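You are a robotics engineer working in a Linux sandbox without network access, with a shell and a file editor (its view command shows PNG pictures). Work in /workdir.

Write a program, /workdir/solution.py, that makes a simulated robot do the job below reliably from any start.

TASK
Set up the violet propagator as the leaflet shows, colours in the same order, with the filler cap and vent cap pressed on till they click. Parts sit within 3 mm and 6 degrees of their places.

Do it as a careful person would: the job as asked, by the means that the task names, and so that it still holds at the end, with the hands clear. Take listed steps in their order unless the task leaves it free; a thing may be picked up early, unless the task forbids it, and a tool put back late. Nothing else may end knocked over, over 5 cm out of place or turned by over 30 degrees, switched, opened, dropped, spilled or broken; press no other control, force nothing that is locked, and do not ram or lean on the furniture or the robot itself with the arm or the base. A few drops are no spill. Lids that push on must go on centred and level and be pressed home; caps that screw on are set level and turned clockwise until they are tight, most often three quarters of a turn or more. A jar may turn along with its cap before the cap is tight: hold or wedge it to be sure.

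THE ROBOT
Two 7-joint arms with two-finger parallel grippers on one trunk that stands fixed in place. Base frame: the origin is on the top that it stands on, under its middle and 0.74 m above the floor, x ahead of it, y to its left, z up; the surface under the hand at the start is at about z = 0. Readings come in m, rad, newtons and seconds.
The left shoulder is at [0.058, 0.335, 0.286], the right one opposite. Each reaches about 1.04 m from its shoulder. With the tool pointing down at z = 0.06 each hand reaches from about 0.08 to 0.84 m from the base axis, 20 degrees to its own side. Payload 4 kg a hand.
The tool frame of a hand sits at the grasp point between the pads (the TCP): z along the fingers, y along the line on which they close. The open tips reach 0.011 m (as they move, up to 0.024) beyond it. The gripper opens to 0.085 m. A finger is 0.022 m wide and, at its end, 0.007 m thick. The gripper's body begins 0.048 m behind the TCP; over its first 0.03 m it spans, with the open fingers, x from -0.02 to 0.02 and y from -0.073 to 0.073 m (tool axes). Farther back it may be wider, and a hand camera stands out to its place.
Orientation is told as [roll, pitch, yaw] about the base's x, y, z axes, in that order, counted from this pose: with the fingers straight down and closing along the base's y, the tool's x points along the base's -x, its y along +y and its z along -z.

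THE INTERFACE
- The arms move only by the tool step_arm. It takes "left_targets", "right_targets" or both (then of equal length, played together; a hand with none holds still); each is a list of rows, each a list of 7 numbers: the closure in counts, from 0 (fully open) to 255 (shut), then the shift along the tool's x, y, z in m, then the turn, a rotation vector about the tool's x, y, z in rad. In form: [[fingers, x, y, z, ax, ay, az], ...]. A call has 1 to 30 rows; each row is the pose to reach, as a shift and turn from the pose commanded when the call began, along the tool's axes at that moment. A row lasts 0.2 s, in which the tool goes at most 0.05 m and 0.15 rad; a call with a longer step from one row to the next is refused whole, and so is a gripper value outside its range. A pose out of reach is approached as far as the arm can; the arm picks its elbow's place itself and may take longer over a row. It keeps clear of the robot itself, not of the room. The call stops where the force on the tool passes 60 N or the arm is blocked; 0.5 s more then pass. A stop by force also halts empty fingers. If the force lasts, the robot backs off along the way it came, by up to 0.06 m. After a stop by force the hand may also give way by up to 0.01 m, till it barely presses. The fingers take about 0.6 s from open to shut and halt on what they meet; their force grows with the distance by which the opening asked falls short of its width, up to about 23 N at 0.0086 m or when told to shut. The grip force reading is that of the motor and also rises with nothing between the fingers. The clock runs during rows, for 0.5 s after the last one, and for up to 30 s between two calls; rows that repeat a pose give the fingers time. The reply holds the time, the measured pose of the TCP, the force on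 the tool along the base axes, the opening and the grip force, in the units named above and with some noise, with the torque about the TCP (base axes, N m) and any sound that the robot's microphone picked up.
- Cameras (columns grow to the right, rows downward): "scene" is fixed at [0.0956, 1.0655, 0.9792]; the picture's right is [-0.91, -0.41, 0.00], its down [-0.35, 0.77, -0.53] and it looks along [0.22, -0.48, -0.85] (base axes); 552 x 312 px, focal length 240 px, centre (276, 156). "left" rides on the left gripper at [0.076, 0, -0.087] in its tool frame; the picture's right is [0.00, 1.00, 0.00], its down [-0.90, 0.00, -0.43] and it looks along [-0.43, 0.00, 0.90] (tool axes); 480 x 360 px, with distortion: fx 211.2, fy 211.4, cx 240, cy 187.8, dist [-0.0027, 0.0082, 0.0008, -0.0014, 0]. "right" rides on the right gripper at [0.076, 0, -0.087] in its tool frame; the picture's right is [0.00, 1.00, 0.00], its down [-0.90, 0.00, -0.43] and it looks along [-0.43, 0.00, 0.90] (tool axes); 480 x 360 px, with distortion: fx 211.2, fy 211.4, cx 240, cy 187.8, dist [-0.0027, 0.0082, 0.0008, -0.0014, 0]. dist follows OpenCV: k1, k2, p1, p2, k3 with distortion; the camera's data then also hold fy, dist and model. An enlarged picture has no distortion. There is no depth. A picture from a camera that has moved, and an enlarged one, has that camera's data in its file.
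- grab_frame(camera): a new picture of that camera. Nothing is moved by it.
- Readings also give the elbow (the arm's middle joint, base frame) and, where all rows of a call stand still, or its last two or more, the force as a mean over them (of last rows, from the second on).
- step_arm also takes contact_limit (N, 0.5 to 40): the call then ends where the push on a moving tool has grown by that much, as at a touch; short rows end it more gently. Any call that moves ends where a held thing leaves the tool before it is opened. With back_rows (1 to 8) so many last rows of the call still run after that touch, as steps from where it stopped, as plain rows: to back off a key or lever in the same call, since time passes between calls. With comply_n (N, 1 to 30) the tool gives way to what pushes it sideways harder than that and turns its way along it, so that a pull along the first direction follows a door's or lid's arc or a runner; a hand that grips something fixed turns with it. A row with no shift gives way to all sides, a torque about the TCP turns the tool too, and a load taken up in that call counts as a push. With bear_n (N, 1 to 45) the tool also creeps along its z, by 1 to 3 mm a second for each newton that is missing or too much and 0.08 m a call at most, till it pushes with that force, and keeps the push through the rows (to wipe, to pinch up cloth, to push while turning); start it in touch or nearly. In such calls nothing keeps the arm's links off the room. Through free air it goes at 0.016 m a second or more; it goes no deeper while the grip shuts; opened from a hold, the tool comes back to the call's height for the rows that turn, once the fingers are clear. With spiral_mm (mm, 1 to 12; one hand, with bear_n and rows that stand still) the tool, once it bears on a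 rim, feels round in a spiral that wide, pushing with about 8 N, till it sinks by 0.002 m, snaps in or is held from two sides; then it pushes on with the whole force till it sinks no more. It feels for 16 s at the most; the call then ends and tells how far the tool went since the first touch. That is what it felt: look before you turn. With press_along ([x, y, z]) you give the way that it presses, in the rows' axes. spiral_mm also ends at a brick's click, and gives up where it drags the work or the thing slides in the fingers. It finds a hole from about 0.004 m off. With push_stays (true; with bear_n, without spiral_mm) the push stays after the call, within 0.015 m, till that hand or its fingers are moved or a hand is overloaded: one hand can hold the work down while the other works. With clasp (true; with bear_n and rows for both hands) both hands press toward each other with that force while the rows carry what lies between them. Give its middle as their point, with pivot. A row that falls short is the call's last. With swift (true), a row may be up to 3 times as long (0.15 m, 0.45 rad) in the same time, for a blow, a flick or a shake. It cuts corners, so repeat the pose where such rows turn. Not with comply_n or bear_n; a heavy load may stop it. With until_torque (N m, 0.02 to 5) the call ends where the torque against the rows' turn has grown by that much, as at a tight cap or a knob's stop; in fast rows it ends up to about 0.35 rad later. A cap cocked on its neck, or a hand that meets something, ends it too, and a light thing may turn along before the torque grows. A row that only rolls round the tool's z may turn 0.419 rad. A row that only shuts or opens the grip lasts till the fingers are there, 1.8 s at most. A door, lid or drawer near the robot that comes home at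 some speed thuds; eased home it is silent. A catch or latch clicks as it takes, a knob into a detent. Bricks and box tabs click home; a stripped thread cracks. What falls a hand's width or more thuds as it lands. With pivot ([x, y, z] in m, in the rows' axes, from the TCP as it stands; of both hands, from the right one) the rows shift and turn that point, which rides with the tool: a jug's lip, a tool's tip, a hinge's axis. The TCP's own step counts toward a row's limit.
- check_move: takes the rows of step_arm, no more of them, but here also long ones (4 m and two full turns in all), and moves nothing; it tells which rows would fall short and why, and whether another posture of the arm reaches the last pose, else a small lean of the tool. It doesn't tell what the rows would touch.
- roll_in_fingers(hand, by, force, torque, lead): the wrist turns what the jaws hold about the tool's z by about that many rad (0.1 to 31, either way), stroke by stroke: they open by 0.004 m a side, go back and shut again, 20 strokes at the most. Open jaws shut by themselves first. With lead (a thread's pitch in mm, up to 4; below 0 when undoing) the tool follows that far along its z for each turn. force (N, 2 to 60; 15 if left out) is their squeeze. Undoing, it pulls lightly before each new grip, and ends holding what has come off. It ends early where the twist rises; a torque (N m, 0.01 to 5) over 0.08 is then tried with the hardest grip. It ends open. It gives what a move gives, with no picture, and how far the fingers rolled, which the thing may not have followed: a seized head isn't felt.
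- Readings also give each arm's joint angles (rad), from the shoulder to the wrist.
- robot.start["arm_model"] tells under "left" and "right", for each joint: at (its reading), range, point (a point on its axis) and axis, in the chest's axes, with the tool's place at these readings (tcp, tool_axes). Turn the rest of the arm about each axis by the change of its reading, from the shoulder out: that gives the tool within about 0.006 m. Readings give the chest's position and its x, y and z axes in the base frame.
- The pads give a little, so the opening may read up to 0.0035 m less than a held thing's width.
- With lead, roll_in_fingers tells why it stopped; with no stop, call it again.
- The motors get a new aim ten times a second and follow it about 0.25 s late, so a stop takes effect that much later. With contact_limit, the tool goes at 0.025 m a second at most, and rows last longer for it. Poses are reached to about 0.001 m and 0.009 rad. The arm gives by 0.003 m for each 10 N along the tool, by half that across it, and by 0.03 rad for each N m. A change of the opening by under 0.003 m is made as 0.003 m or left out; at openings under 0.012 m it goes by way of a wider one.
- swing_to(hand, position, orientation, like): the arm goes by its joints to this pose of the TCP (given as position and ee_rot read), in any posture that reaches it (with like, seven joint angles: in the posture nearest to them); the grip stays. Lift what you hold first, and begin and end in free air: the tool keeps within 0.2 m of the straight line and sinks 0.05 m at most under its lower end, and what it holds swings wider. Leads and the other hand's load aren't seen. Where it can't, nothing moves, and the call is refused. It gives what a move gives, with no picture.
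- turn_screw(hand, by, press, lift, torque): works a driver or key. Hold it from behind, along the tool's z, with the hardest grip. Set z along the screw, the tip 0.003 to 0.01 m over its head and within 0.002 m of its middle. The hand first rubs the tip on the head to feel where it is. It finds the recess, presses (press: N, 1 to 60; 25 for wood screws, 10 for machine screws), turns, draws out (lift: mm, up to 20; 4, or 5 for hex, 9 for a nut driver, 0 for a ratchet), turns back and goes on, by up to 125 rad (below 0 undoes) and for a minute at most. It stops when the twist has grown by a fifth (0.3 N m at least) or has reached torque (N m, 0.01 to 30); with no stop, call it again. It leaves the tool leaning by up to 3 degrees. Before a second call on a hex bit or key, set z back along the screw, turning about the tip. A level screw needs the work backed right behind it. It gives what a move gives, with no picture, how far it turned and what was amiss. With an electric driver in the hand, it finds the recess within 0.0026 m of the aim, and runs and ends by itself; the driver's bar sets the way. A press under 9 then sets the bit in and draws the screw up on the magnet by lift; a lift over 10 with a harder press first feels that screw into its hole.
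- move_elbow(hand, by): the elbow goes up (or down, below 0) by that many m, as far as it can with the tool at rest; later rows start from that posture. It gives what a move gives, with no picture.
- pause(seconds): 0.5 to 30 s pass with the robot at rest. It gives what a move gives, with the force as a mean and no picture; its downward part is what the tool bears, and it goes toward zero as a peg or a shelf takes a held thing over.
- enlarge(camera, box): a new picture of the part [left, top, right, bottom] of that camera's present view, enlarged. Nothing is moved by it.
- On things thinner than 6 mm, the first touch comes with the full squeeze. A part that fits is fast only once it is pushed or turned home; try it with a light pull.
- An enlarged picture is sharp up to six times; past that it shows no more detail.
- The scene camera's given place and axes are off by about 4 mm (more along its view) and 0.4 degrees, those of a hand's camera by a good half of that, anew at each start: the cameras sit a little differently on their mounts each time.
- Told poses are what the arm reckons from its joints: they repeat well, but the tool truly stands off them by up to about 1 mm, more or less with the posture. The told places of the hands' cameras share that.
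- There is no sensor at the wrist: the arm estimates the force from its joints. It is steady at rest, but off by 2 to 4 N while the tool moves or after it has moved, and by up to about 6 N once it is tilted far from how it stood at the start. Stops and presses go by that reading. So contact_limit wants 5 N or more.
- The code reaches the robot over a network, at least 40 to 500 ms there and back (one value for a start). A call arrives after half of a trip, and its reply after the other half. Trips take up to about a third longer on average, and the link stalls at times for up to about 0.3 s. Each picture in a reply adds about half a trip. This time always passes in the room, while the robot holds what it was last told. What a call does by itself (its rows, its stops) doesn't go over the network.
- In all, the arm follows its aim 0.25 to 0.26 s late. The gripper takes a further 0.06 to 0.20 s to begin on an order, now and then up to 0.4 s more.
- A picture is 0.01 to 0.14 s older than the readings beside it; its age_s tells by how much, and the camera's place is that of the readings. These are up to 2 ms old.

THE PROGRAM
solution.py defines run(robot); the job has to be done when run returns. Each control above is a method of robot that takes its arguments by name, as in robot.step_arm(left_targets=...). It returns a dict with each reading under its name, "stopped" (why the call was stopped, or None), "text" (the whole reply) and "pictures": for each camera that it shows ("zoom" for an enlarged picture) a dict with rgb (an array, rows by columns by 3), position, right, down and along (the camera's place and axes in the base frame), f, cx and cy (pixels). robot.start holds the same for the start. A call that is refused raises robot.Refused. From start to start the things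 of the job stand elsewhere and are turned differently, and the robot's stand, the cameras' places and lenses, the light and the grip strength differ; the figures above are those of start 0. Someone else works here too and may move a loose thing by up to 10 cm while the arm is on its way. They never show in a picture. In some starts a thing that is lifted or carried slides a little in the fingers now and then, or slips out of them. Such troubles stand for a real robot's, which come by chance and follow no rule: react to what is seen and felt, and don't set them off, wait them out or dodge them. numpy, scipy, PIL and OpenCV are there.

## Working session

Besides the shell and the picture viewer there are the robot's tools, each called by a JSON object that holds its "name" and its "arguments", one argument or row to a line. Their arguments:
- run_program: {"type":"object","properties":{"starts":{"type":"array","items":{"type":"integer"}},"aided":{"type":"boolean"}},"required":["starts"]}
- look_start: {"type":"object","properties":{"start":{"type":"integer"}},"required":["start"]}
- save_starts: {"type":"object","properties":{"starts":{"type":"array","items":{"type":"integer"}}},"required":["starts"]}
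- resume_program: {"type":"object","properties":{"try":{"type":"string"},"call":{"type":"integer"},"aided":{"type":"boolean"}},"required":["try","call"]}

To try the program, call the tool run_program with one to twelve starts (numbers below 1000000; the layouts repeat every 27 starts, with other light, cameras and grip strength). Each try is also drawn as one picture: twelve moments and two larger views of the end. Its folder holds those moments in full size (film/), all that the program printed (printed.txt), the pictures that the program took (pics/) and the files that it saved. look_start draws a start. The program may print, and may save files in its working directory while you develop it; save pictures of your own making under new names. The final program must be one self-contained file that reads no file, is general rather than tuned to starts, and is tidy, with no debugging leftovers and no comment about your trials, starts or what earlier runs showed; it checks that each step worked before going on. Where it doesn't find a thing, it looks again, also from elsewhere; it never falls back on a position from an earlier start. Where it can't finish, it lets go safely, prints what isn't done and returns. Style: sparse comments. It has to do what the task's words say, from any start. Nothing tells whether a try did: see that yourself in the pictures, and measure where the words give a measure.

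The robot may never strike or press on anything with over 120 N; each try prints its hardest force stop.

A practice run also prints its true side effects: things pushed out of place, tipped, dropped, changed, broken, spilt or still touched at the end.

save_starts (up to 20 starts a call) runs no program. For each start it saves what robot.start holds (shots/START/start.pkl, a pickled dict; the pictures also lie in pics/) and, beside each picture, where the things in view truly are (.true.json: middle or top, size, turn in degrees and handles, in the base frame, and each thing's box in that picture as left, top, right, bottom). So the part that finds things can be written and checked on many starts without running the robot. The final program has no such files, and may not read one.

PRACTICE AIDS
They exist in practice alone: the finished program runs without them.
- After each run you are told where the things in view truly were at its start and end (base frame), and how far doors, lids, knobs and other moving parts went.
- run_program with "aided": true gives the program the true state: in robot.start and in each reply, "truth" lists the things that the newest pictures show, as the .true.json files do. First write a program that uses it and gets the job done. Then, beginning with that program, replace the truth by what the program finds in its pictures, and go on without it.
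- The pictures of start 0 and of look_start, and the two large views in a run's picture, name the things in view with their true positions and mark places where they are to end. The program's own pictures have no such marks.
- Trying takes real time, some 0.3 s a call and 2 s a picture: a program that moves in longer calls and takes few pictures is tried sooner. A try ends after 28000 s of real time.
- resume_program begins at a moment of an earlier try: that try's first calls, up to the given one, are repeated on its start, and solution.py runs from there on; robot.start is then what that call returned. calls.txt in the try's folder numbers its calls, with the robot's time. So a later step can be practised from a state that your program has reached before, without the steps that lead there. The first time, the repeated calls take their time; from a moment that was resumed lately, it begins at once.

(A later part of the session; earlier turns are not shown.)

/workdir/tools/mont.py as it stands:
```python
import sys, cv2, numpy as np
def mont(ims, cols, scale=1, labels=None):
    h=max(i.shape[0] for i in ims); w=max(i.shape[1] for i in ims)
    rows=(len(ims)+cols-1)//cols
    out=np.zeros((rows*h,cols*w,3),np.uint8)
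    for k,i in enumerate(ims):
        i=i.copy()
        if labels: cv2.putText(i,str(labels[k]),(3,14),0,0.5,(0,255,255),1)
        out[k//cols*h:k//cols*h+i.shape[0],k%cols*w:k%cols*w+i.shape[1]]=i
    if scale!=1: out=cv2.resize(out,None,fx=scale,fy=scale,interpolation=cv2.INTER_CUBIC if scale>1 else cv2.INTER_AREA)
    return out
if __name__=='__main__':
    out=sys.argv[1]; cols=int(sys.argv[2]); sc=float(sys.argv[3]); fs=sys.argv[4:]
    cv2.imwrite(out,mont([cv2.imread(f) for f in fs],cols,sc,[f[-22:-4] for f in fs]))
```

View /workdir/v/b.png

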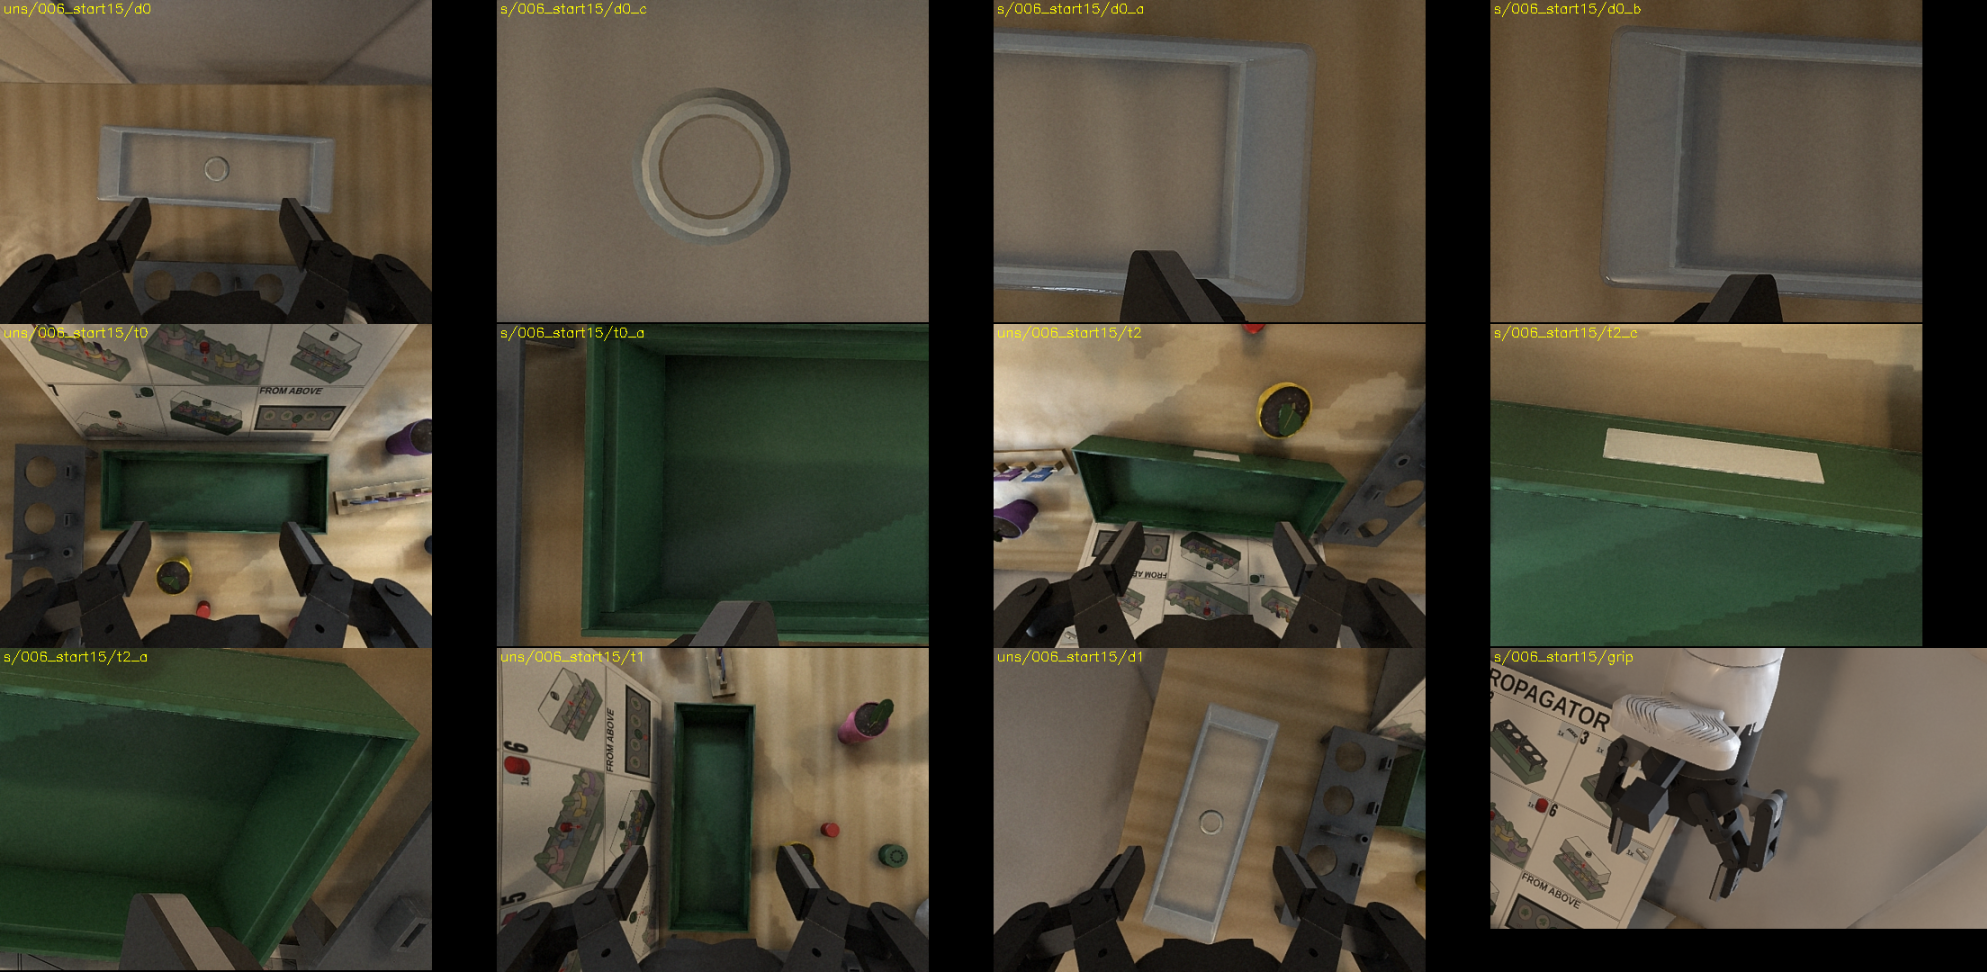

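```bash
cd /workdir; cat > tools/lib1.py <<'E'
import numpy as np, cv2, pickle
from scipy.spatial.transform import Rotation as Rot
R0=np.diag([-1.,1,-1])
def ori(yaw=0,pitch=0,roll=0): return Rot.from_euler('xyz',[roll,pitch,yaw]).as_matrix()@R0
def rotv(v):
    return cv2.Rodrigues(np.asarray(v,float))[0]
def logr(R): return cv2.Rodrigues(R)[0].ravel()
def wrap(a): return (a+np.pi)%(2*np.pi)-np.pi
class Kin:
    def __init__(s,m,chest):
        s.at=np.array(m['at']); s.rng=np.array(m['range']); s.pt=np.array(m['point'])+chest
        s.ax=np.array(m['axis']); s.ax/=np.linalg.norm(s.ax,axis=1)[:,None]
        s.tcp=np.array(m['tcp'])+chest
        u,_,vt=np.linalg.svd(np.array(m['tool_axes']).T); s.R=u@vt
        s.side=-np.sign(s.ax[0,2]); s.sh=np.r_[s.pt[0,:2],s.pt[1,2]]
    def fk(s,q):
        R=np.eye(3); t=np.zeros(3); P=[];A=[]
        for i in range(7):
            p=R@s.pt[i]+t; a=R@s.ax[i]; P.append(p);A.append(a)
            Q=rotv(a*(q[i]-s.at[i])); R=Q@R; t=Q@(t-p)+p
        return R@s.tcp+t,R@s.R,np.array(P),np.array(A)
    def ik(s,p,R,q,free=(0,1,3,4,5,6)):
        q=np.array(q,float); free=list(free)
        for it in range(30):
            t,Q,P,A=s.fk(q); e=np.r_[p-t,0.3*Rot.from_matrix(R@Q.T).as_rotvec()]
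            if np.linalg.norm(e)<2e-4: return q
            J=np.vstack([np.cross(A,t-P).T,0.3*A.T])[:,free]
            d=np.linalg.solve(J.T@J+1e-5*np.eye(len(free)),J.T@e)
            q[free]+=d*min(1,0.5/np.abs(d).max())
        return None
    def posture(s,p,R):
        w=p-R[:,2]*0.3095-s.sh; az=np.arctan2(w[1],w[0]); d=np.linalg.norm(w)
        if not 0.243<d<0.73: return None
        q4=np.arccos((d*d-.4208**2-.3143**2)/(2*.4208*.3143))
        q2=np.arccos(w[2]/d)-np.arccos((d*d+.4208**2-.3143**2)/(2*d*.4208))
        q=np.array([-s.side*az,q2,0,q4,0,0,0.])
        _,Q,P,A=s.fk(q)
        f=A[4]*s.side; y=A[5]; x=np.cross(y,f); z=R[:,2]
        q5=np.arctan2(z@y,z@x); q6=np.arccos(np.clip(z@f,-1,1))
        if abs(q5)>np.pi/2: q5=wrap(q5+np.pi); q6=-q6
        q[4]=q5*s.side; q[5]=q6
        _,Q,P,A=s.fk(q); q[6]=np.arctan2(np.cross(Q[:,0],R[:,0])@A[6],Q[:,0]@R[:,0])
        q=s.ik(p,R,q)
        if q is None: return None
        q=wrap(q)
        return q if np.all((q>s.rng[:,0])&(q<s.rng[:,1])) else None
CAM=np.array([0.076,0,-0.087]); AL=np.array([-0.431,0,0.902])
def proj(p,X):
    d=np.array(X)-p['position']; return np.array([d@p['right'],d@p['down']])/(d@p['along'])*p['f']+[p['cx'],p['cy']]
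class B:
    def __init__(s,robot):
        s.r=robot; s.last=robot.start; s.grip={'left':0,'right':0}; s.truth={}
        s.upd(robot.start); s.kin={h:Kin(robot.start['arm_model'][h],np.array(robot.start['chest position'])) for h in s.grip}
    def upd(s,r):
        if 'left_position' in r: s.last=r
        for t in (r.get('truth') or []): s.truth[t['name']]=t
        return r
    def pose(s,h):
        return np.array(s.last[h+'_position']), Rot.from_euler('xyz',s.last[h+'_ee_rot']).as_matrix()@R0
    def swing(s,h,p,R):
        q=s.kin[h].posture(np.array(p,float),R)
        if q is None: print('no posture',p); return None
        t=s.last['t']; q0=np.array(s.last[h+'_joint angles'])
        try: r=s.upd(s.r.swing_to(hand=h,position=[float(x) for x in p],orientation=Rot.from_matrix(R@R0).as_euler('xyz').tolist(),like=q.tolist()))
        except s.r.Refused as e: print('refused',e); return None
        pp,RR=s.pose(h)
        print('swing dq',np.abs(q-q0).max().round(2),'dt',round(r['t']-t,1),'q err',(np.array(r[h+'_joint angles'])-q).round(2),'p err',((pp-p)*1e3).round(1),'r',(logr(RR@R.T)*1e3).round(0),r['stopped'])
        return r
    def move(s,h,p,R=None,grip=None,v=0.04,w=0.12,hold=0,**k):
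        if grip is not None: s.grip[h]=grip
        p0,Ra=s.pose(h)
        if R is None: R=Ra
        d=Ra.T@(np.array(p)-p0); rv=Rot.from_matrix(Ra.T@R).as_rotvec()
        n=max(1,int(np.ceil(max(np.linalg.norm(d)/v,np.linalg.norm(rv)/w))))
        rows=[[s.grip[h],*(d*min(i,n)/n),*(rv*min(i,n)/n)] for i in range(1,n+1+hold)]
        r=s.upd(s.r.step_arm(**{h+'_targets':[[float(x) for x in q] for q in rows]},**k))
        if r['stopped']: print('stopped',r['stopped'])
        return r
    def shot(s,cam,name,box=None):
        r=s.r.grab_frame(camera=cam) if box is None else s.r.enlarge(camera=cam,box=box)
        s.upd(r)
        pic=r['pictures'][cam if box is None else 'zoom']
        if cam!='scene': pic['tool']=s.pose(cam); pic['hand']=cam
        cv2.imwrite(name+'.png',pic['rgb'][...,::-1]); pickle.dump(pic,open(name+'.pkl','wb')); return pic
    def view(s,h,X,yaw,pitch,dist):
        R=ori(yaw,pitch); return s.swing(h,np.array(X)-R@AL*dist-R@CAM,R)
    def zoom(s,h,name,X,half):
        p,R=s.pose(h); c=s.r.start['pictures'][h]
        pic={'position':p+R@CAM,'right':R[:,1],'along':R@AL,'down':np.cross(R@AL,R[:,1]),'f':c['f'],'cx':c['cx'],'cy':c['cy']}
        u,v=proj(pic,X); u=int(np.clip(u,half,480-half)); v=int(np.clip(v,half*.75,360-half*.75))
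        return s.shot(h,name,[u-half,int(v-half*.75),u+half,int(v+half*.75)])
E
cat tools/lib1.py > solution.py; cat >> solution.py <<'E'
def run(robot):
    b=B(robot)
    T=b.truth; C=lambda n:np.array(T[n]['centre'])
    h='left'
    D=C('clear dome'); ex=np.array([1,0,0])
    for k,(yaw,pitch,d) in enumerate(((np.pi,0.445,0.28),(-np.pi/2,0.0,0.28),(-np.pi/2,-0.65,0.28),(np.pi/2+0.1,-0.45,0.28),(np.pi,-0.5,0.3))):
        if b.view(h,D+[0,0,0.03],yaw,pitch,d):
            b.shot(h,f'd{k}')
            b.zoom(h,f'd{k}_c',D+[0,0,0.04],40); b.zoom(h,f'd{k}_a',D+ex*0.13,70); b.zoom(h,f'd{k}_b',D-ex*0.13,70)
        if k in (2,3): b.swing(h,[0.35,0.55,0.3],ori(np.pi))
    b.swing(h,[0.35,0.55,0.3],ori(np.pi))
    h='right'; S=C('label stand'); k=0
    b.swing(h,[0.4,-0.1,0.3],ori(-1.5))
    for k,(yaw,pitch,d) in enumerate(((0.1,-0.5,0.22),(np.pi,0.445,0.22),(np.pi/2,0.445,0.22),(np.pi+0.8,-0.4,0.22),(np.pi-0.5,-0.4,0.22))):
        if b.view(h,S+[0,0,0.02],yaw,pitch,d):
            b.shot(h,f's{k}')
            b.zoom(h,f's{k}_a',C('purple plant label'),40); b.zoom(h,f's{k}_b',S+[0,0,0.02],100)
        if k==0: b.swing(h,[0.4,-0.1,0.3],ori(-1.5))
    for n,nm in (('pink pot','p'),('filler cap','f'),('vent cap','v')):
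        for k,(yaw,pitch,d) in enumerate(((np.pi,0.445,0.22),(np.pi,-0.55,0.24),(-2.2,-0.55,0.24))):
            if b.view(h,C(n),yaw,pitch,d): b.zoom(h,f'{nm}{k}',C(n),40 if nm!='p' else 60)
    b.swing(h,[0.4,-0.1,0.3],ori(np.pi))
    for g in (0,100,200,240,255,0):
        r=b.move(h,b.pose(h)[0],grip=g); print(g,r['t'],r['right_gripper_width'],r['right_grip_force']); b.shot(h,f'g{g}')
    pickle.dump(T,open('truth.pkl','wb'))
E
```

```text
(no output)
```

{"name": "run_program", "arguments": {
  "starts": [15],
  "aided": true
}}

```text
start 15: the program ran to its end; ended at 116 s after 76 calls; force stops 0; side effects: none; picture: runs/007_start15/film.png
truly, at the start (base frame, m): water trough middle [0.45, 0.154, 0.024], turned -91.0 degrees; pot holder middle [0.364, 0.405, 0.034], turned -2.0 degrees; pink pot middle [0.217, 0.01, 0.037], turned 165.0 degrees; pink plant label middle [0.445, -0.151, 0.03], turned -82.0 degrees; blue pot middle [0.358, -0.225, 0.037], turned 5.0 degrees; blue plant label middle [0.434, -0.072, 0.03], turned -82.0 degrees; yellow pot middle [0.325, 0.216, 0.037], turned -173.0 degrees; yellow plant label middle [0.451, -0.191, 0.03], turned -82.0 degrees; purple pot middle [0.531, -0.16, 0.037], turned 53.0 degrees; purple plant label middle [0.438, -0.112, 0.03], turned -82.0 degrees; clear dome middle [0.332, 0.601, 0.048], turned -3.0 degrees; filler cap middle [0.252, 0.174, 0.008], turned 13.0 degrees; vent cap middle [0.146, 0.217, 0.007], turned -169.0 degrees; label stand middle [0.442, -0.131, 0.011], turned -82.0 degrees; propagator leaflet middle [0.634, 0.164, 0.133], turned -90.0 degrees; hanger hook middle [0.395, -0.385, 0.071], turned -90.0 degrees
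truly, at the end (base frame, m): water trough middle [0.45, 0.154, 0.024], turned -91.0 degrees; pot holder middle [0.364, 0.405, 0.034], turned -2.0 degrees; pink pot middle [0.217, 0.01, 0.037], turned 165.0 degrees; pink plant label middle [0.445, -0.151, 0.03], turned -82.0 degrees; blue pot middle [0.358, -0.225, 0.037], turned 5.0 degrees; blue plant label middle [0.434, -0.072, 0.03], turned -82.0 degrees; yellow pot middle [0.33, 0.22, 0.037], turned -171.0 degrees; yellow plant label middle [0.451, -0.191, 0.03], turned -82.0 degrees; purple pot middle [0.531, -0.16, 0.037], turned 53.0 degrees; purple plant label middle [0.438, -0.112, 0.03], turned -82.0 degrees; clear dome middle [0.332, 0.601, 0.048], turned -3.0 degrees; filler cap middle [0.252, 0.174, 0.008], turned 13.0 degrees; vent cap middle [0.146, 0.217, 0.007], turned -169.0 degrees; label stand middle [0.442, -0.131, 0.011], turned -82.0 degrees; hanger hook middle [0.395, -0.385, 0.071], turned -90.0 degrees; hook block middle [0.395, -0.385, 0.01], turned -90.0 degrees
d (forearm on something outside); the commanded pose is now the measured one
swing dq 1.11 dt 4.4 q err [-0.04  0.   -0.05 -0.    0.01 -0.   -0.  ] p err [-0.4 -0.2  0.1] r [-2. -2. -4.] None
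swing dq 0.61 dt 2.5 q err [-0.02  0.   -0.02 -0.    0.    0.   -0.  ] p err [ 0.1 -0.  -0.4] r [-1.  2. -1.] None
swing dq 0.59 dt 2.9 q err [ 0.05  0.    0.06 -0.   -0.01  0.    0.02] p err [-0.2  0.3 -0.1] r [-4.  0. -3.] None
swing dq 0.73 dt 2.6 q err [ 0.01 -0.    0.03  0.   -0.01 -0.    0.01] p err [ 0.2  0.  -0.7] r [ 2.  1. -5.] None
swing dq 0.73 dt 3.1 q err [ 0. -0.  0.  0.  0. -0.  0.] p err [-0.3  0.  -0.2] r [-0. -2. -4.] None
swing dq 1.37 dt 4.7 q err [-0.05  0.   -0.07 -0.    0.02  0.   -0.02] p err [0.2 0.2 0.3] r [-2. -0.  1.] None
swing dq 3.36 dt 10.4 q err [-0.01 -0.   -0.01 -0.   -0.01 -0.    0.01] p err [-0.1 -0.5 -0.1] r [-0.  3. -1.] None
swing dq 3.36 dt 10.8 q err [-0.05 -0.   -0.06  0.    0.01 -0.   -0.02] p err [-0.4 -0.5 -0.4] r [ 5.  0. -3.] None
swing dq 2.64 dt 8.3 q err [ 0.04  0.    0.05 -0.   -0.02 -0.01  0.02] p err [ 0.8 -0.2 -0.2] r [-2. -2. -2.] None
swing dq 0.92 dt 3.7 q err [ 0.02  0.    0.04  0.   -0.02 -0.01  0.01] p err [ 0.3  0.  -0.3] r [-0. -4. -1.] None
swing dq 2.67 dt 8.8 q err [-0.02 -0.   -0.03  0.    0.02 -0.   -0.01] p err [-0.   0.1  0.2] r [ 5. -0. -2.] None
swing dq 0.78 dt 3.4 q err [ 0.01 -0.    0.01  0.   -0.01  0.    0.  ] p err [-0.1 -0.5 -0. ] r [-4.  0. -1.] None
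swing dq 1.52 dt 5.5 q err [ 0.01  0.    0.01 -0.   -0.   -0.    0.  ] p err [ 0.3 -0.3  0.1] r [-2. -2. -2.] None
swing dq 1.57 dt 5.4 q err [-0.01  0.   -0.02  0.    0.01 -0.   -0.01] p err [-0.1 -0.5  0.1] r [ 2.  2. -1.] None
swing dq 0.44 dt 2.1 q err [-0.01 -0.   -0.02  0.    0.01 -0.   -0.  ] p err [-0.2 -0.2  0.4] r [4. 2. 3.] None
swing dq 1.79 dt 6.0 q err [ 0.01 -0.    0.01  0.   -0.01 -0.01  0.01] p err [-0.5 -0.1  0. ] r [-2.  2.  5.] None
swing dq 1.1 dt 4.1 q err [-0.01 -0.   -0.02  0.    0.02 -0.01 -0.01] p err [ 0.1 -0.1  0.3] r [ 2. -2.  1.] None
no posture [0.30559528 0.24763043 0.10404234]
refused it found no way there; nothing moved
swing dq 0.18 dt 1.4 q err [-0.   -0.   -0.01  0.    0.01 -0.01 -0.01] p err [-0.2  0.1  0.2] r [ 0. -4.  2.] None
no posture [0.19959528 0.29063043 0.10304234]
swing dq 0.77 dt 2.8 q err [ 0.   -0.    0.01  0.   -0.   -0.    0.  ] p err [-0.2 -0.7 -0.2] r [ 2. -2. -0.] None
0 109.3 0.0851 0.1
100 110.5 0.0524 0.1
200 111.8 0.0184 0.1
240 112.9 0.0044 0.0
255 114.0 0.0 23.1
0 115.5 0.0851 0.1
```

```bash
cd /workdir; R=runs/007_start15; head -12 $R/printed.txt | cut -c1-220; python3 tools/mont.py v/b.png 4 0.9 $R/s0_a.png $R/s0_b.png $R/s1_a.png $R/s1_b.png $R/s3_a.png $R/s4_a.png $R/p0.png $R/p1.png $R/f0.png $R/f1.png $R/v1.png $R/d1_c.png; ls $R/*.png | tr '\n' ' ' | sed "s#$R/##g"
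```

```text
swing dq 1.17 dt 4.0 q err [-0.04  0.   -0.04 -0.    0.    0.   -0.  ] p err [-0.1 -0.2  0.5] r [-5. -2.  1.] None
swing dq 2.24 dt 7.6 q err [ 0.04 -0.    0.05  0.01 -0.02 -0.01  0.02] p err [-0.1  0.  -0.6] r [ 2. -3. -2.] None
swing dq 0.83 dt 4.0 q err [ 0.02 -0.08 -0.02  0.13  0.02 -0.08 -0.03] p err [  4.4 -23.9   9.5] r [31. 15. -2.] stopped (left hand): the arm was blocked (forearm on something outside); the commanded pose is now the meas
swing dq 1.11 dt 4.4 q err [-0.04  0.   -0.05 -0.    0.01 -0.   -0.  ] p err [-0.4 -0.2  0.1] r [-2. -2. -4.] None
swing dq 0.61 dt 2.5 q err [-0.02  0.   -0.02 -0.    0.    0.   -0.  ] p err [ 0.1 -0.  -0.4] r [-1.  2. -1.] None
swing dq 0.59 dt 2.9 q err [ 0.05  0.    0.06 -0.   -0.01  0.    0.02] p err [-0.2  0.3 -0.1] r [-4.  0. -3.] None
swing dq 0.73 dt 2.6 q err [ 0.01 -0.    0.03  0.   -0.01 -0.    0.01] p err [ 0.2  0.  -0.7] r [ 2.  1. -5.] None
swing dq 0.73 dt 3.1 q err [ 0. -0.  0.  0.  0. -0.  0.] p err [-0.3  0.  -0.2] r [-0. -2. -4.] None
swing dq 1.37 dt 4.7 q err [-0.05  0.   -0.07 -0.    0.02  0.   -0.02] p err [0.2 0.2 0.3] r [-2. -0.  1.] None
swing dq 3.36 dt 10.4 q err [-0.01 -0.   -0.01 -0.   -0.01 -0.    0.01] p err [-0.1 -0.5 -0.1] r [-0.  3. -1.] None
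swing dq 3.36 dt 10.8 q err [-0.05 -0.   -0.06  0.    0.01 -0.   -0.02] p err [-0.4 -0.5 -0.4] r [ 5.  0. -3.] None
swing dq 2.64 dt 8.3 q err [ 0.04  0.    0.05 -0.   -0.02 -0.01  0.02] p err [ 0.8 -0.2 -0.2] r [-2. -2. -2.] None
d0.png d0_a.png d0_b.png d0_c.png d1.png d1_a.png d1_b.png d1_c.png d2.png d2_a.png d2_b.png d2_c.png d3.png d3_a.png d3_b.png d3_c.png d4.png d4_a.png d4_b.png d4_c.png f0.png f1.png film.png g0.png g100.png g200.png g240.png g255.png p0.png p1.png p2.png s0.png s0_a.png s0_b.png s1.png s1_a.png s1_b.png s2.png s2_a.png s2_b.png s3.png s3_a.png s3_b.png s4.png s4_a.png s4_b.png v1.png 
```

View /workdir/v/b.png

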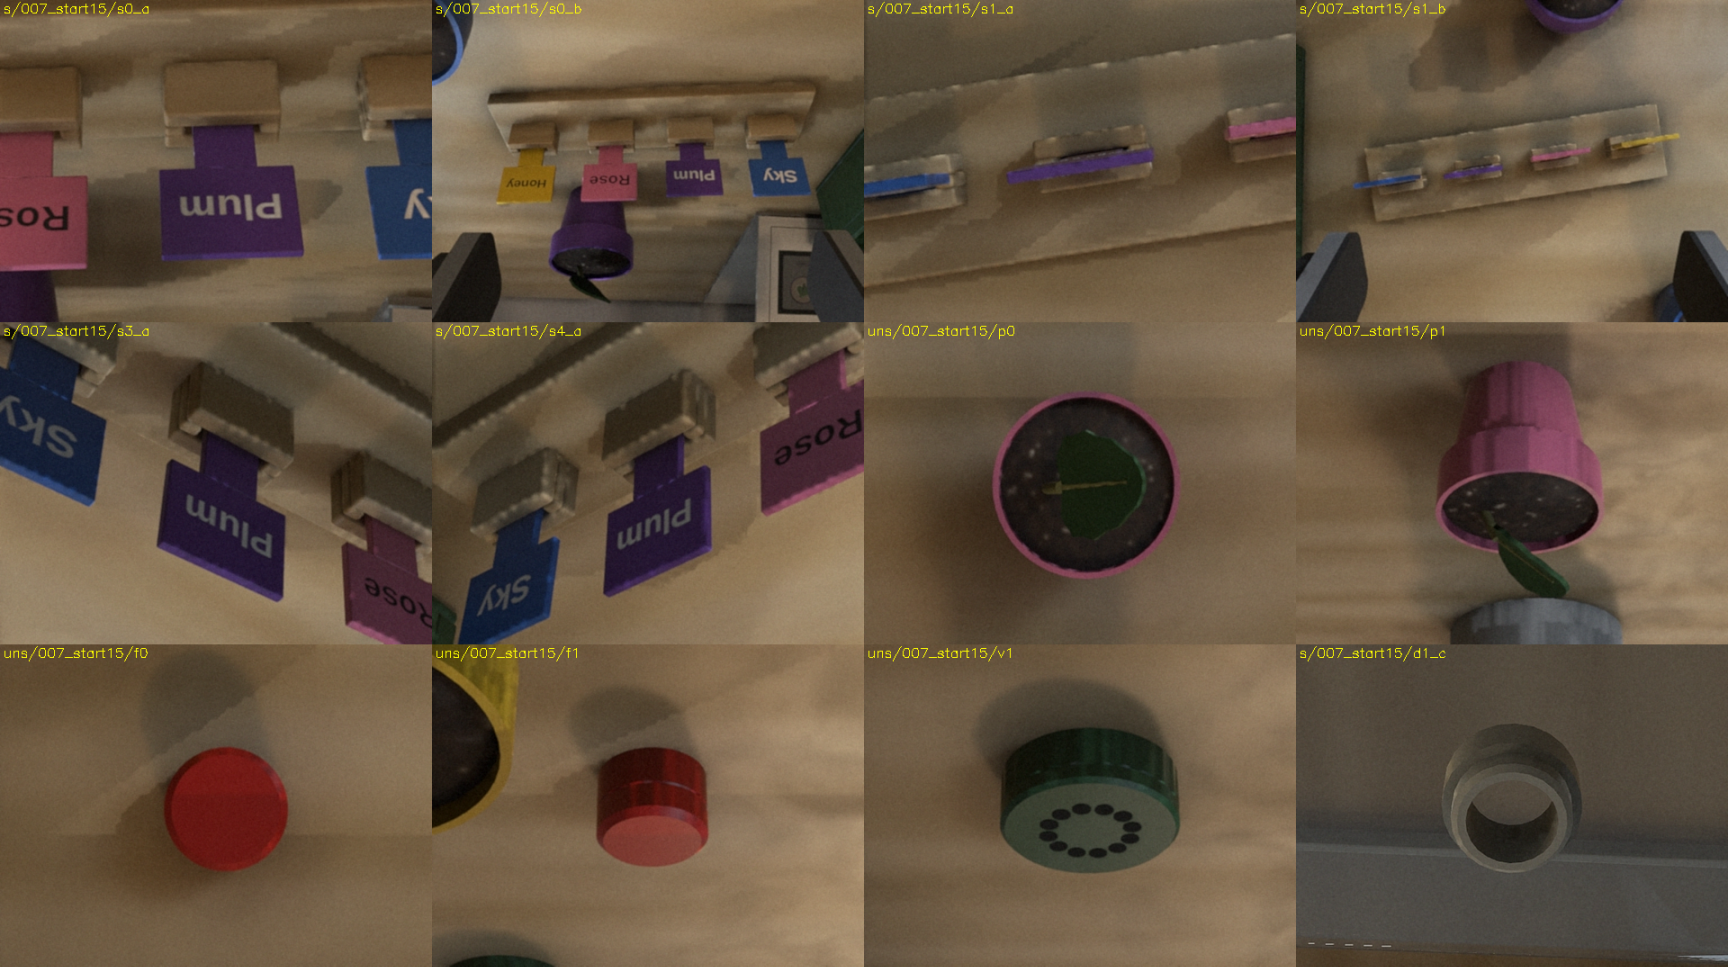

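```bash
cd /workdir
python3 - <<'E'
import pickle,numpy as np
from scipy.spatial.transform import Rotation as Rot
for s in range(0,25,2):
    st=pickle.load(open(f'shots/{s}/start.pkl','rb'))
    o=[]
    for h in ('left','right'):
        p=st['pictures'][h]; R=Rot.from_euler('xyz',st[h+'_ee_rot']).as_matrix()@np.diag([-1,1,-1])
        o+=[(R.T@(p['position']-st[h+'_position'])*1e3).round(1),(R.T@p['along']).round(3)]
    print(s,*o,p['rgb'].shape,p['f'],p['cx'],p['cy'],p['dist'][:2],st['pictures']['scene']['f'])
E
cat > tools/eng.py <<'E'
import numpy as np, cv2, pickle
from scipy.spatial.transform import Rotation as Rot
def se3(x):
    T=np.eye(4); T[:3,:3]=cv2.Rodrigues(np.array(x[3:6],float))[0]; T[:3,3]=x[:3]; return T
def app(T,P): return P@T[:3,:3].T+T[:3,3]
class Part:
    def __init__(s,lo,hi,solid=True):
        n=len(lo); i=np.arange(n); j=(i+1)%n; s.v=np.vstack([lo,hi]).astype(float); s.solid=solid
        v=s.v
        N=np.vstack([np.cross(v[j]-v[i],v[i+n]-v[i]),np.cross(v[0]-v[1],v[n//2+1 if n>4 else 2]-v[1])[None],np.cross(v[n+1]-v[n],v[n+n//2]-v[n])[None]])
        N/=np.linalg.norm(N,axis=1)[:,None]; P=np.vstack([v[:n],v[:1],v[n:n+1]])
        N*=np.sign(np.sum(N*(P-v.mean(0)),1))[:,None]
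        s.N=N; s.d=np.sum(N*P,1)
        s.e=np.vstack([np.c_[i,j,i,i*0+n],np.c_[i+n,j+n,i,i*0+n+1],np.c_[j,j+n,i,j]])
    def hit(s,c,P,shrink=1e-4):
        a=(s.N@c-s.d+shrink)[None]; b=(P-c)@s.N.T
        with np.errstate(divide='ignore',invalid='ignore'): t=-a/b
        t0=np.where(b<0,t,0).max(1); t1=np.where(b>=0,t,1).min(1)
        return np.maximum(t0,0)<np.minimum(t1,1)
def rect(x,y,hx,hy,z): return np.array([[x-hx,y-hy,z],[x+hx,y-hy,z],[x+hx,y+hy,z],[x-hx,y+hy,z]])
def circ(x,y,r,z,n=32):
    a=np.arange(n)*2*np.pi/n; return np.c_[x+r*np.cos(a),y+r*np.sin(a),np.full(n,z)]
def box(x,y,hx,hy,z0,z1,**k): return Part(rect(x,y,hx,hy,z0),rect(x,y,hx,hy,z1),**k)
def cone(x,y,r0,z0,r1,z1,**k): return Part(circ(x,y,r0,z0),circ(x,y,r1,z1),**k)
class Model:
    def __init__(s,parts,loops=()):
        s.parts=parts; A=[];B=[];N1=[];N2=[]
        for p in parts: A.append(p.v[p.e[:,0]]);B.append(p.v[p.e[:,1]]);N1.append(p.N[p.e[:,2]]);N2.append(p.N[p.e[:,3]])
        for l in loops:
            A.append(l);B.append(np.roll(l,-1,0));N1.append(np.tile([0,0,1.],(len(l),1)));N2.append(np.tile([0,0,-1.],(len(l),1)))
        s.A,s.B,s.N1,s.N2=map(np.vstack,(A,B,N1,N2))
    def samples(s,c,step):
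        f1=np.sum(s.N1*(c-s.A),1)>0; f2=np.sum(s.N2*(c-s.A),1)>0
        k=np.flatnonzero((f1!=f2)|(f1&f2&(np.sum(s.N1*s.N2,1)<0.9)))
        n=np.maximum(1,np.round(np.linalg.norm(s.B-s.A,axis=1)[k]/step)).astype(int)
        e=np.repeat(k,n); t=np.concatenate([(np.arange(m)+.5)/m for m in n])
        P=s.at(e,t); ok=np.ones(len(P),bool)
        for p in s.parts:
            if p.solid: ok&=~p.hit(c,P)
        return e[ok],t[ok]
    def at(s,e,t): return s.A[e]+(s.B[e]-s.A[e])*t[:,None]
class View:
    def __init__(s,f,hand=None):
        p=pickle.load(open(f,'rb')); s.name=f; s.rgb=p['rgb']; s.f=p['f']; s.c=np.array([p['cx'],p['cy']]); s.hand=p.get('hand',hand)
        s.T=np.eye(4); u,_,vt=np.linalg.svd(np.c_[p['right'],p['down'],p['along']]); s.T[:3,:3]=u@vt; s.T[:3,3]=p['position']
        s.F=cv2.GaussianBlur(np.sqrt(s.rgb.astype(np.float32)+4),(0,0),1.0); s.tool=p.get('tool')
    def px(s,X,off=0.5): return X[:,:2]/X[:,2:]*s.f+s.c-off
def search(v,uv,n,r):
    k=np.arange(-r-1,r+2); t=np.c_[-n[:,1],n[:,0]]; pr=0
    for o in (-3,0,3):
        m=(uv[:,None]+n[:,None]*k[None,:,None]+t[:,None]*o).astype(np.float32)
        pr=pr+cv2.remap(v.F,m[...,0],m[...,1],cv2.INTER_LINEAR,borderMode=cv2.BORDER_REPLICATE)/3
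    g=np.linalg.norm(pr[:,2:]-pr[:,:-2],axis=2); k=k[1:-1]
    pk=np.zeros_like(g,bool); pk[:,1:-1]=(g[:,1:-1]>=g[:,:-2])&(g[:,1:-1]>g[:,2:])
    sc=np.where(pk,g*np.exp(-.5*(k/(0.6*r))**2),0); i=np.clip(sc.argmax(1),1,len(k)-2); j=np.arange(len(g))
    a,b,c=g[j,i-1],g[j,i],g[j,i+1]
    return k[i]+np.clip(0.5*(a-c)/(a-2*b+c-1e-9),-.5,.5), np.where(sc.max(1)>0,b,0)
def joint(build,x0,views,free,sched=(3,2,1.2,.8,.5,.4),step=1.5,prior={},verbose=True,gmin=0.25):
    """x in mm / mrad; build(x)->(Model in m, T)"""
    x=dict(x0)
    def cam(v,x): return v.T@se3(np.array([x[v.hand[0]+k] for k in ('x','y','z','a','b','c')])/1e3)
    for rng in sched:
        M,T=build(x); obs=[]
        for v in views:
            C=np.linalg.inv(cam(v,x))@(T(v) if callable(T) else T); e,t=M.samples(np.linalg.inv(C)[:3,3],step/1e3)
            X=app(C,M.at(e,t)); uv=v.px(X,x.get('off',.5)); d=v.px(app(C,M.at(e,t+.01)),x.get('off',.5))-uv; d/=np.linalg.norm(d,axis=1)[:,None]; n=np.c_[d[:,1],-d[:,0]]
            h,w=v.rgb.shape[:2]; ok=(uv[:,0]>4)&(uv[:,0]<w-5)&(uv[:,1]>4)&(uv[:,1]<h-5)&(X[:,2]>0)
            if ok.sum()<5: continue
            e,t,uv,n,X=e[ok],t[ok],uv[ok],n[ok],X[ok]; sc=v.f/np.median(X[:,2])/1e3
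            o,g=search(v,uv,n,max(2,int(np.ceil(rng*sc))))
            obs.append((v,e,t,np.sum(uv*n,1)+o,n,np.clip((g-gmin)/(2*gmin),0,1),sc))
        def res(x):
            M,T=build(x)
            return np.concatenate([(np.sum(v.px(app(np.linalg.inv(cam(v,x))@(T(v) if callable(T) else T),M.at(e,t)),x.get('off',.5))*n,1)-y)/sc for v,e,t,y,n,g,sc in obs])
        g=np.concatenate([o[5] for o in obs]); r=res(x)
        J=np.array([(res({**x,k:x[k]+.01})-r)/.01 for k in free]).T; d=np.zeros(len(free))
        Pw=np.array([1/prior.get(k,30)**2 for k in free]); pd=np.array([x[k]-x0[k] for k in free])
        for it in range(8):
            w=g/(1+((r+J@d)/(rng/3))**2)**2/0.5**2
            H=J.T@(J*w[:,None])+np.diag(Pw); d=-np.linalg.solve(H,J.T@(w*r)+Pw*pd)
        for k,dk in zip(free,d): x[k]+=dk
    rr=r+J@d
    if verbose:
        print('n',len(r),'med',np.median(np.abs(rr[g>.5])).round(3)); sd=np.sqrt(np.diag(np.linalg.inv(H)))
        print(' '.join(f'{k}={x[k]:.2f}({s:.2f})' for k,s in zip(free,sd)))
    ims=[]; M,T=build(x)
    for v,e,t,y,n,g,sc in obs:
        im=np.clip(v.rgb[...,::-1]*(130/np.percentile(v.rgb,70)),0,255).astype(np.uint8).copy()
        for u,gg in zip(v.px(app(np.linalg.inv(cam(v,x))@(T(v) if callable(T) else T),M.at(e,t)),x.get('off',.5)),g): cv2.circle(im,tuple(np.round(u*16).astype(int)),14,(0,255,0) if gg>.5 else (0,0,255),-1,cv2.LINE_AA,4)
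        ims.append(im)
    return x,ims
CAL={h+k:0. for h in 'lr' for k in 'xyzabc'}
def pose(x): return se3(np.array([x['X'],x['Y'],x['Z'],0,0,x['yaw']])/1e3)@se3(np.array([0,0,0,x.get('rx',0),x.get('ry',0),0])/1e3)
E
cat > tools/fit_holder.py <<'E'
from eng import *
from mont import mont
import glob
views=[View(f,'left') for f in sorted(glob.glob('../runs/006_start15/h?_?.pkl'))]
def build(x):
    m={k:v/1e3 for k,v in x.items()}; z=m['zt']
    parts=[box(0,0,m['hx'],m['hy'],m['zb'],z),box(0,m['fy'],m['fhx'],m['fhy'],z,m['fz']),cone(0,m['ny'],m['nr'],z,m['nr'],m['nz0']),cone(0,m['ny'],m['nr'],m['nz0'],m['nr1'],m['nz1'])]
    loops=[circ(0,m['ny'],m['nri'],m['nz1'])]
    for u in (-m['x2'],-m['x1'],m['x1'],m['x2']):
        parts.append(box(u,m['sy'],m['shx'],m['shy'],z,m['sz'])); loops+=[circ(u,m['py'],m['pr'],z),rect(u,m['sy'],m['ohx'],m['ohy'],m['sz'])]
    return Model(parts,loops),pose(x)
x=dict(CAL,X=364,Y=405,Z=0,yaw=-35,off=.5,zt=38,zb=35,hx=159,hy=51,fy=14,fhx=4,fhy=18,fz=68,ny=-36,nr=8,nz0=46,nr1=6,nz1=48,nri=4.5,x1=48,x2=117,sy=-36,shx=11,shy=5,sz=50,py=12,pr=23,ohx=8.5,ohy=2)
x={k:float(v) for k,v in x.items()}
cal=['l'+k for k in 'xyzabc']
x,ims=joint(build,x,views,['X','Y','yaw']+cal,(5,4,3,2))
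x,ims=joint(build,x,views,['X','Y','yaw','zt','x1','x2','py','pr']+cal,(3,2,1.5))
x,ims=joint(build,x,views,[k for k in x if k not in CAL and k not in('Z',)]+cal,(2,1.5,1.2,1,.8,.6,.5,.4))
pickle.dump(x,open('holder.pkl','wb'))
cv2.imwrite('../v/a.png',mont(ims[:3]+ims[9:],4,1))
E
cd tools; time python3 fit_holder.py
```

```text
0 [ 76.3  -0.7 -87.3] [-0.431  0.     0.902] [ 75.3  -0.  -87.4] [-0.431  0.001  0.902] (360, 480, 3) 211.2 240.0 187.8 [-0.0027  0.0082] 239.7
2 [ 75.4  -0.9 -87.2] [-0.43  -0.001  0.903] [ 75.8   0.6 -87. ] [-0.429 -0.001  0.903] (360, 480, 3) 211.2 240.0 187.8 [-0.0027  0.0082] 387.3
4 [ 75.2   0.8 -87.6] [-0.43  -0.     0.903] [ 76.    0.1 -87.3] [-0.43   0.001  0.903] (360, 480, 3) 211.2 240.0 187.8 [-0.0027  0.0082] 361.1
6 [ 76.5   0.2 -87.5] [-0.431 -0.001  0.903] [ 75.5   0.3 -87.1] [-0.431 -0.     0.902] (360, 480, 3) 211.2 240.0 187.8 [-0.0027  0.0082] 379.8
8 [ 75.5   1.4 -87.6] [-0.43  -0.002  0.903] [ 75.9  -0.2 -87.1] [-0.431 -0.001  0.902] (360, 480, 3) 211.2 240.0 187.8 [-0.0027  0.0082] 400.7
10 [ 74.6   0.4 -87.6] [-0.43  -0.001  0.903] [ 76.1   0.4 -87.3] [-0.43  -0.001  0.903] (360, 480, 3) 211.2 240.0 187.8 [-0.0027  0.0082] 287.3
12 [ 76.6  -0.7 -87.3] [-0.431 -0.001  0.902] [ 75.3   0.  -87.1] [-0.429  0.001  0.903] (360, 480, 3) 211.2 240.0 187.8 [-0.0027  0.0082] 428.6
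14 [ 75.9  -0.8 -87.5] [-0.431 -0.     0.902] [ 75.5  -0.2 -87.1] [-0.431  0.001  0.902] (360, 480, 3) 211.2 240.0 187.8 [-0.0027  0.0082] 428.6
16 [ 75.5  -0.9 -87.4] [-0.432  0.     0.902] [ 75.4   0.2 -86.8] [-0.432  0.001  0.902] (360, 480, 3) 211.2 240.0 187.8 [-0.0027  0.0082] 264.8
18 [ 74.6  -0.5 -87.8] [-0.431  0.001  0.902] [ 75.9   0.4 -87.2] [-0.431  0.001  0.902] (360, 480, 3) 211.2 240.0 187.8 [-0.0027  0.0082] 428.6
20 [ 75.1   0.2 -87.3] [-0.431  0.001  0.902] [ 75.6  -0.1 -87.4] [-0.43   0.001  0.903] (360, 480, 3) 211.2 240.0 187.8 [-0.0027  0.0082] 414.4
22 [ 76.3  -0.7 -87.6] [-0.43  -0.003  0.903] [ 75.8   0.1 -87.2] [-0.43  -0.001  0.903] (360, 480, 3) 211.2 240.0 187.8 [-0.0027  0.0082] 353.4
24 [ 75.2  -0.7 -87.5] [-0.431 -0.001  0.902] [ 75.7   0.3 -87. ] [-0.432 -0.     0.902] (360, 480, 3) 211.2 240.0 187.8 [-0.0027  0.0082] 409.4
n 9851 med 0.528
X=364.38(0.02) Y=405.65(0.01) yaw=-33.67(0.44) lx=0.27(0.07) ly=1.02(0.07) lz=-1.35(0.03) la=4.90(0.27) lb=1.07(0.26) lc=2.88(0.41)
n 9788 med 0.243
X=364.38(0.01) Y=405.50(0.01) yaw=-31.79(0.40) zt=40.39(0.03) x1=47.68(0.03) x2=117.55(0.03) py=13.80(0.03) pr=23.36(0.02) lx=0.18(0.08) ly=0.75(0.07) lz=-3.96(0.04) la=3.55(0.25) lb=1.52(0.27) lc=0.98(0.36)
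n 9285 med 0.095
X=364.34(0.02) Y=405.55(0.02) yaw=-33.60(0.51) off=0.39(0.26) zt=40.21(0.04) zb=37.24(0.06) hx=157.03(0.30) hy=50.29(0.10) fy=13.70(0.08) fhx=4.07(0.05) fhy=17.53(0.08) fz=67.17(0.11) ny=-34.58(0.09) nr=7.29(0.05) nz0=45.65(0.17) nr1=5.09(0.11) nz1=47.99(0.14) nri=3.80(0.11) x1=47.61(0.10) x2=116.60(0.22) sy=-36.02(0.07) shx=9.20(0.05) shy=4.69(0.03) sz=49.95(0.07) py=13.73(0.05) pr=23.51(0.05) ohx=7.71(0.14) ohy=1.60(0.04) lx=0.20(0.10) ly=0.77(0.08) lz=-0.55(0.47) la=3.54(0.40) lb=1.48(0.39) lc=2.73(0.46)
real	0m3.296s
user	0m4.110s
sys	0m0.190s
```

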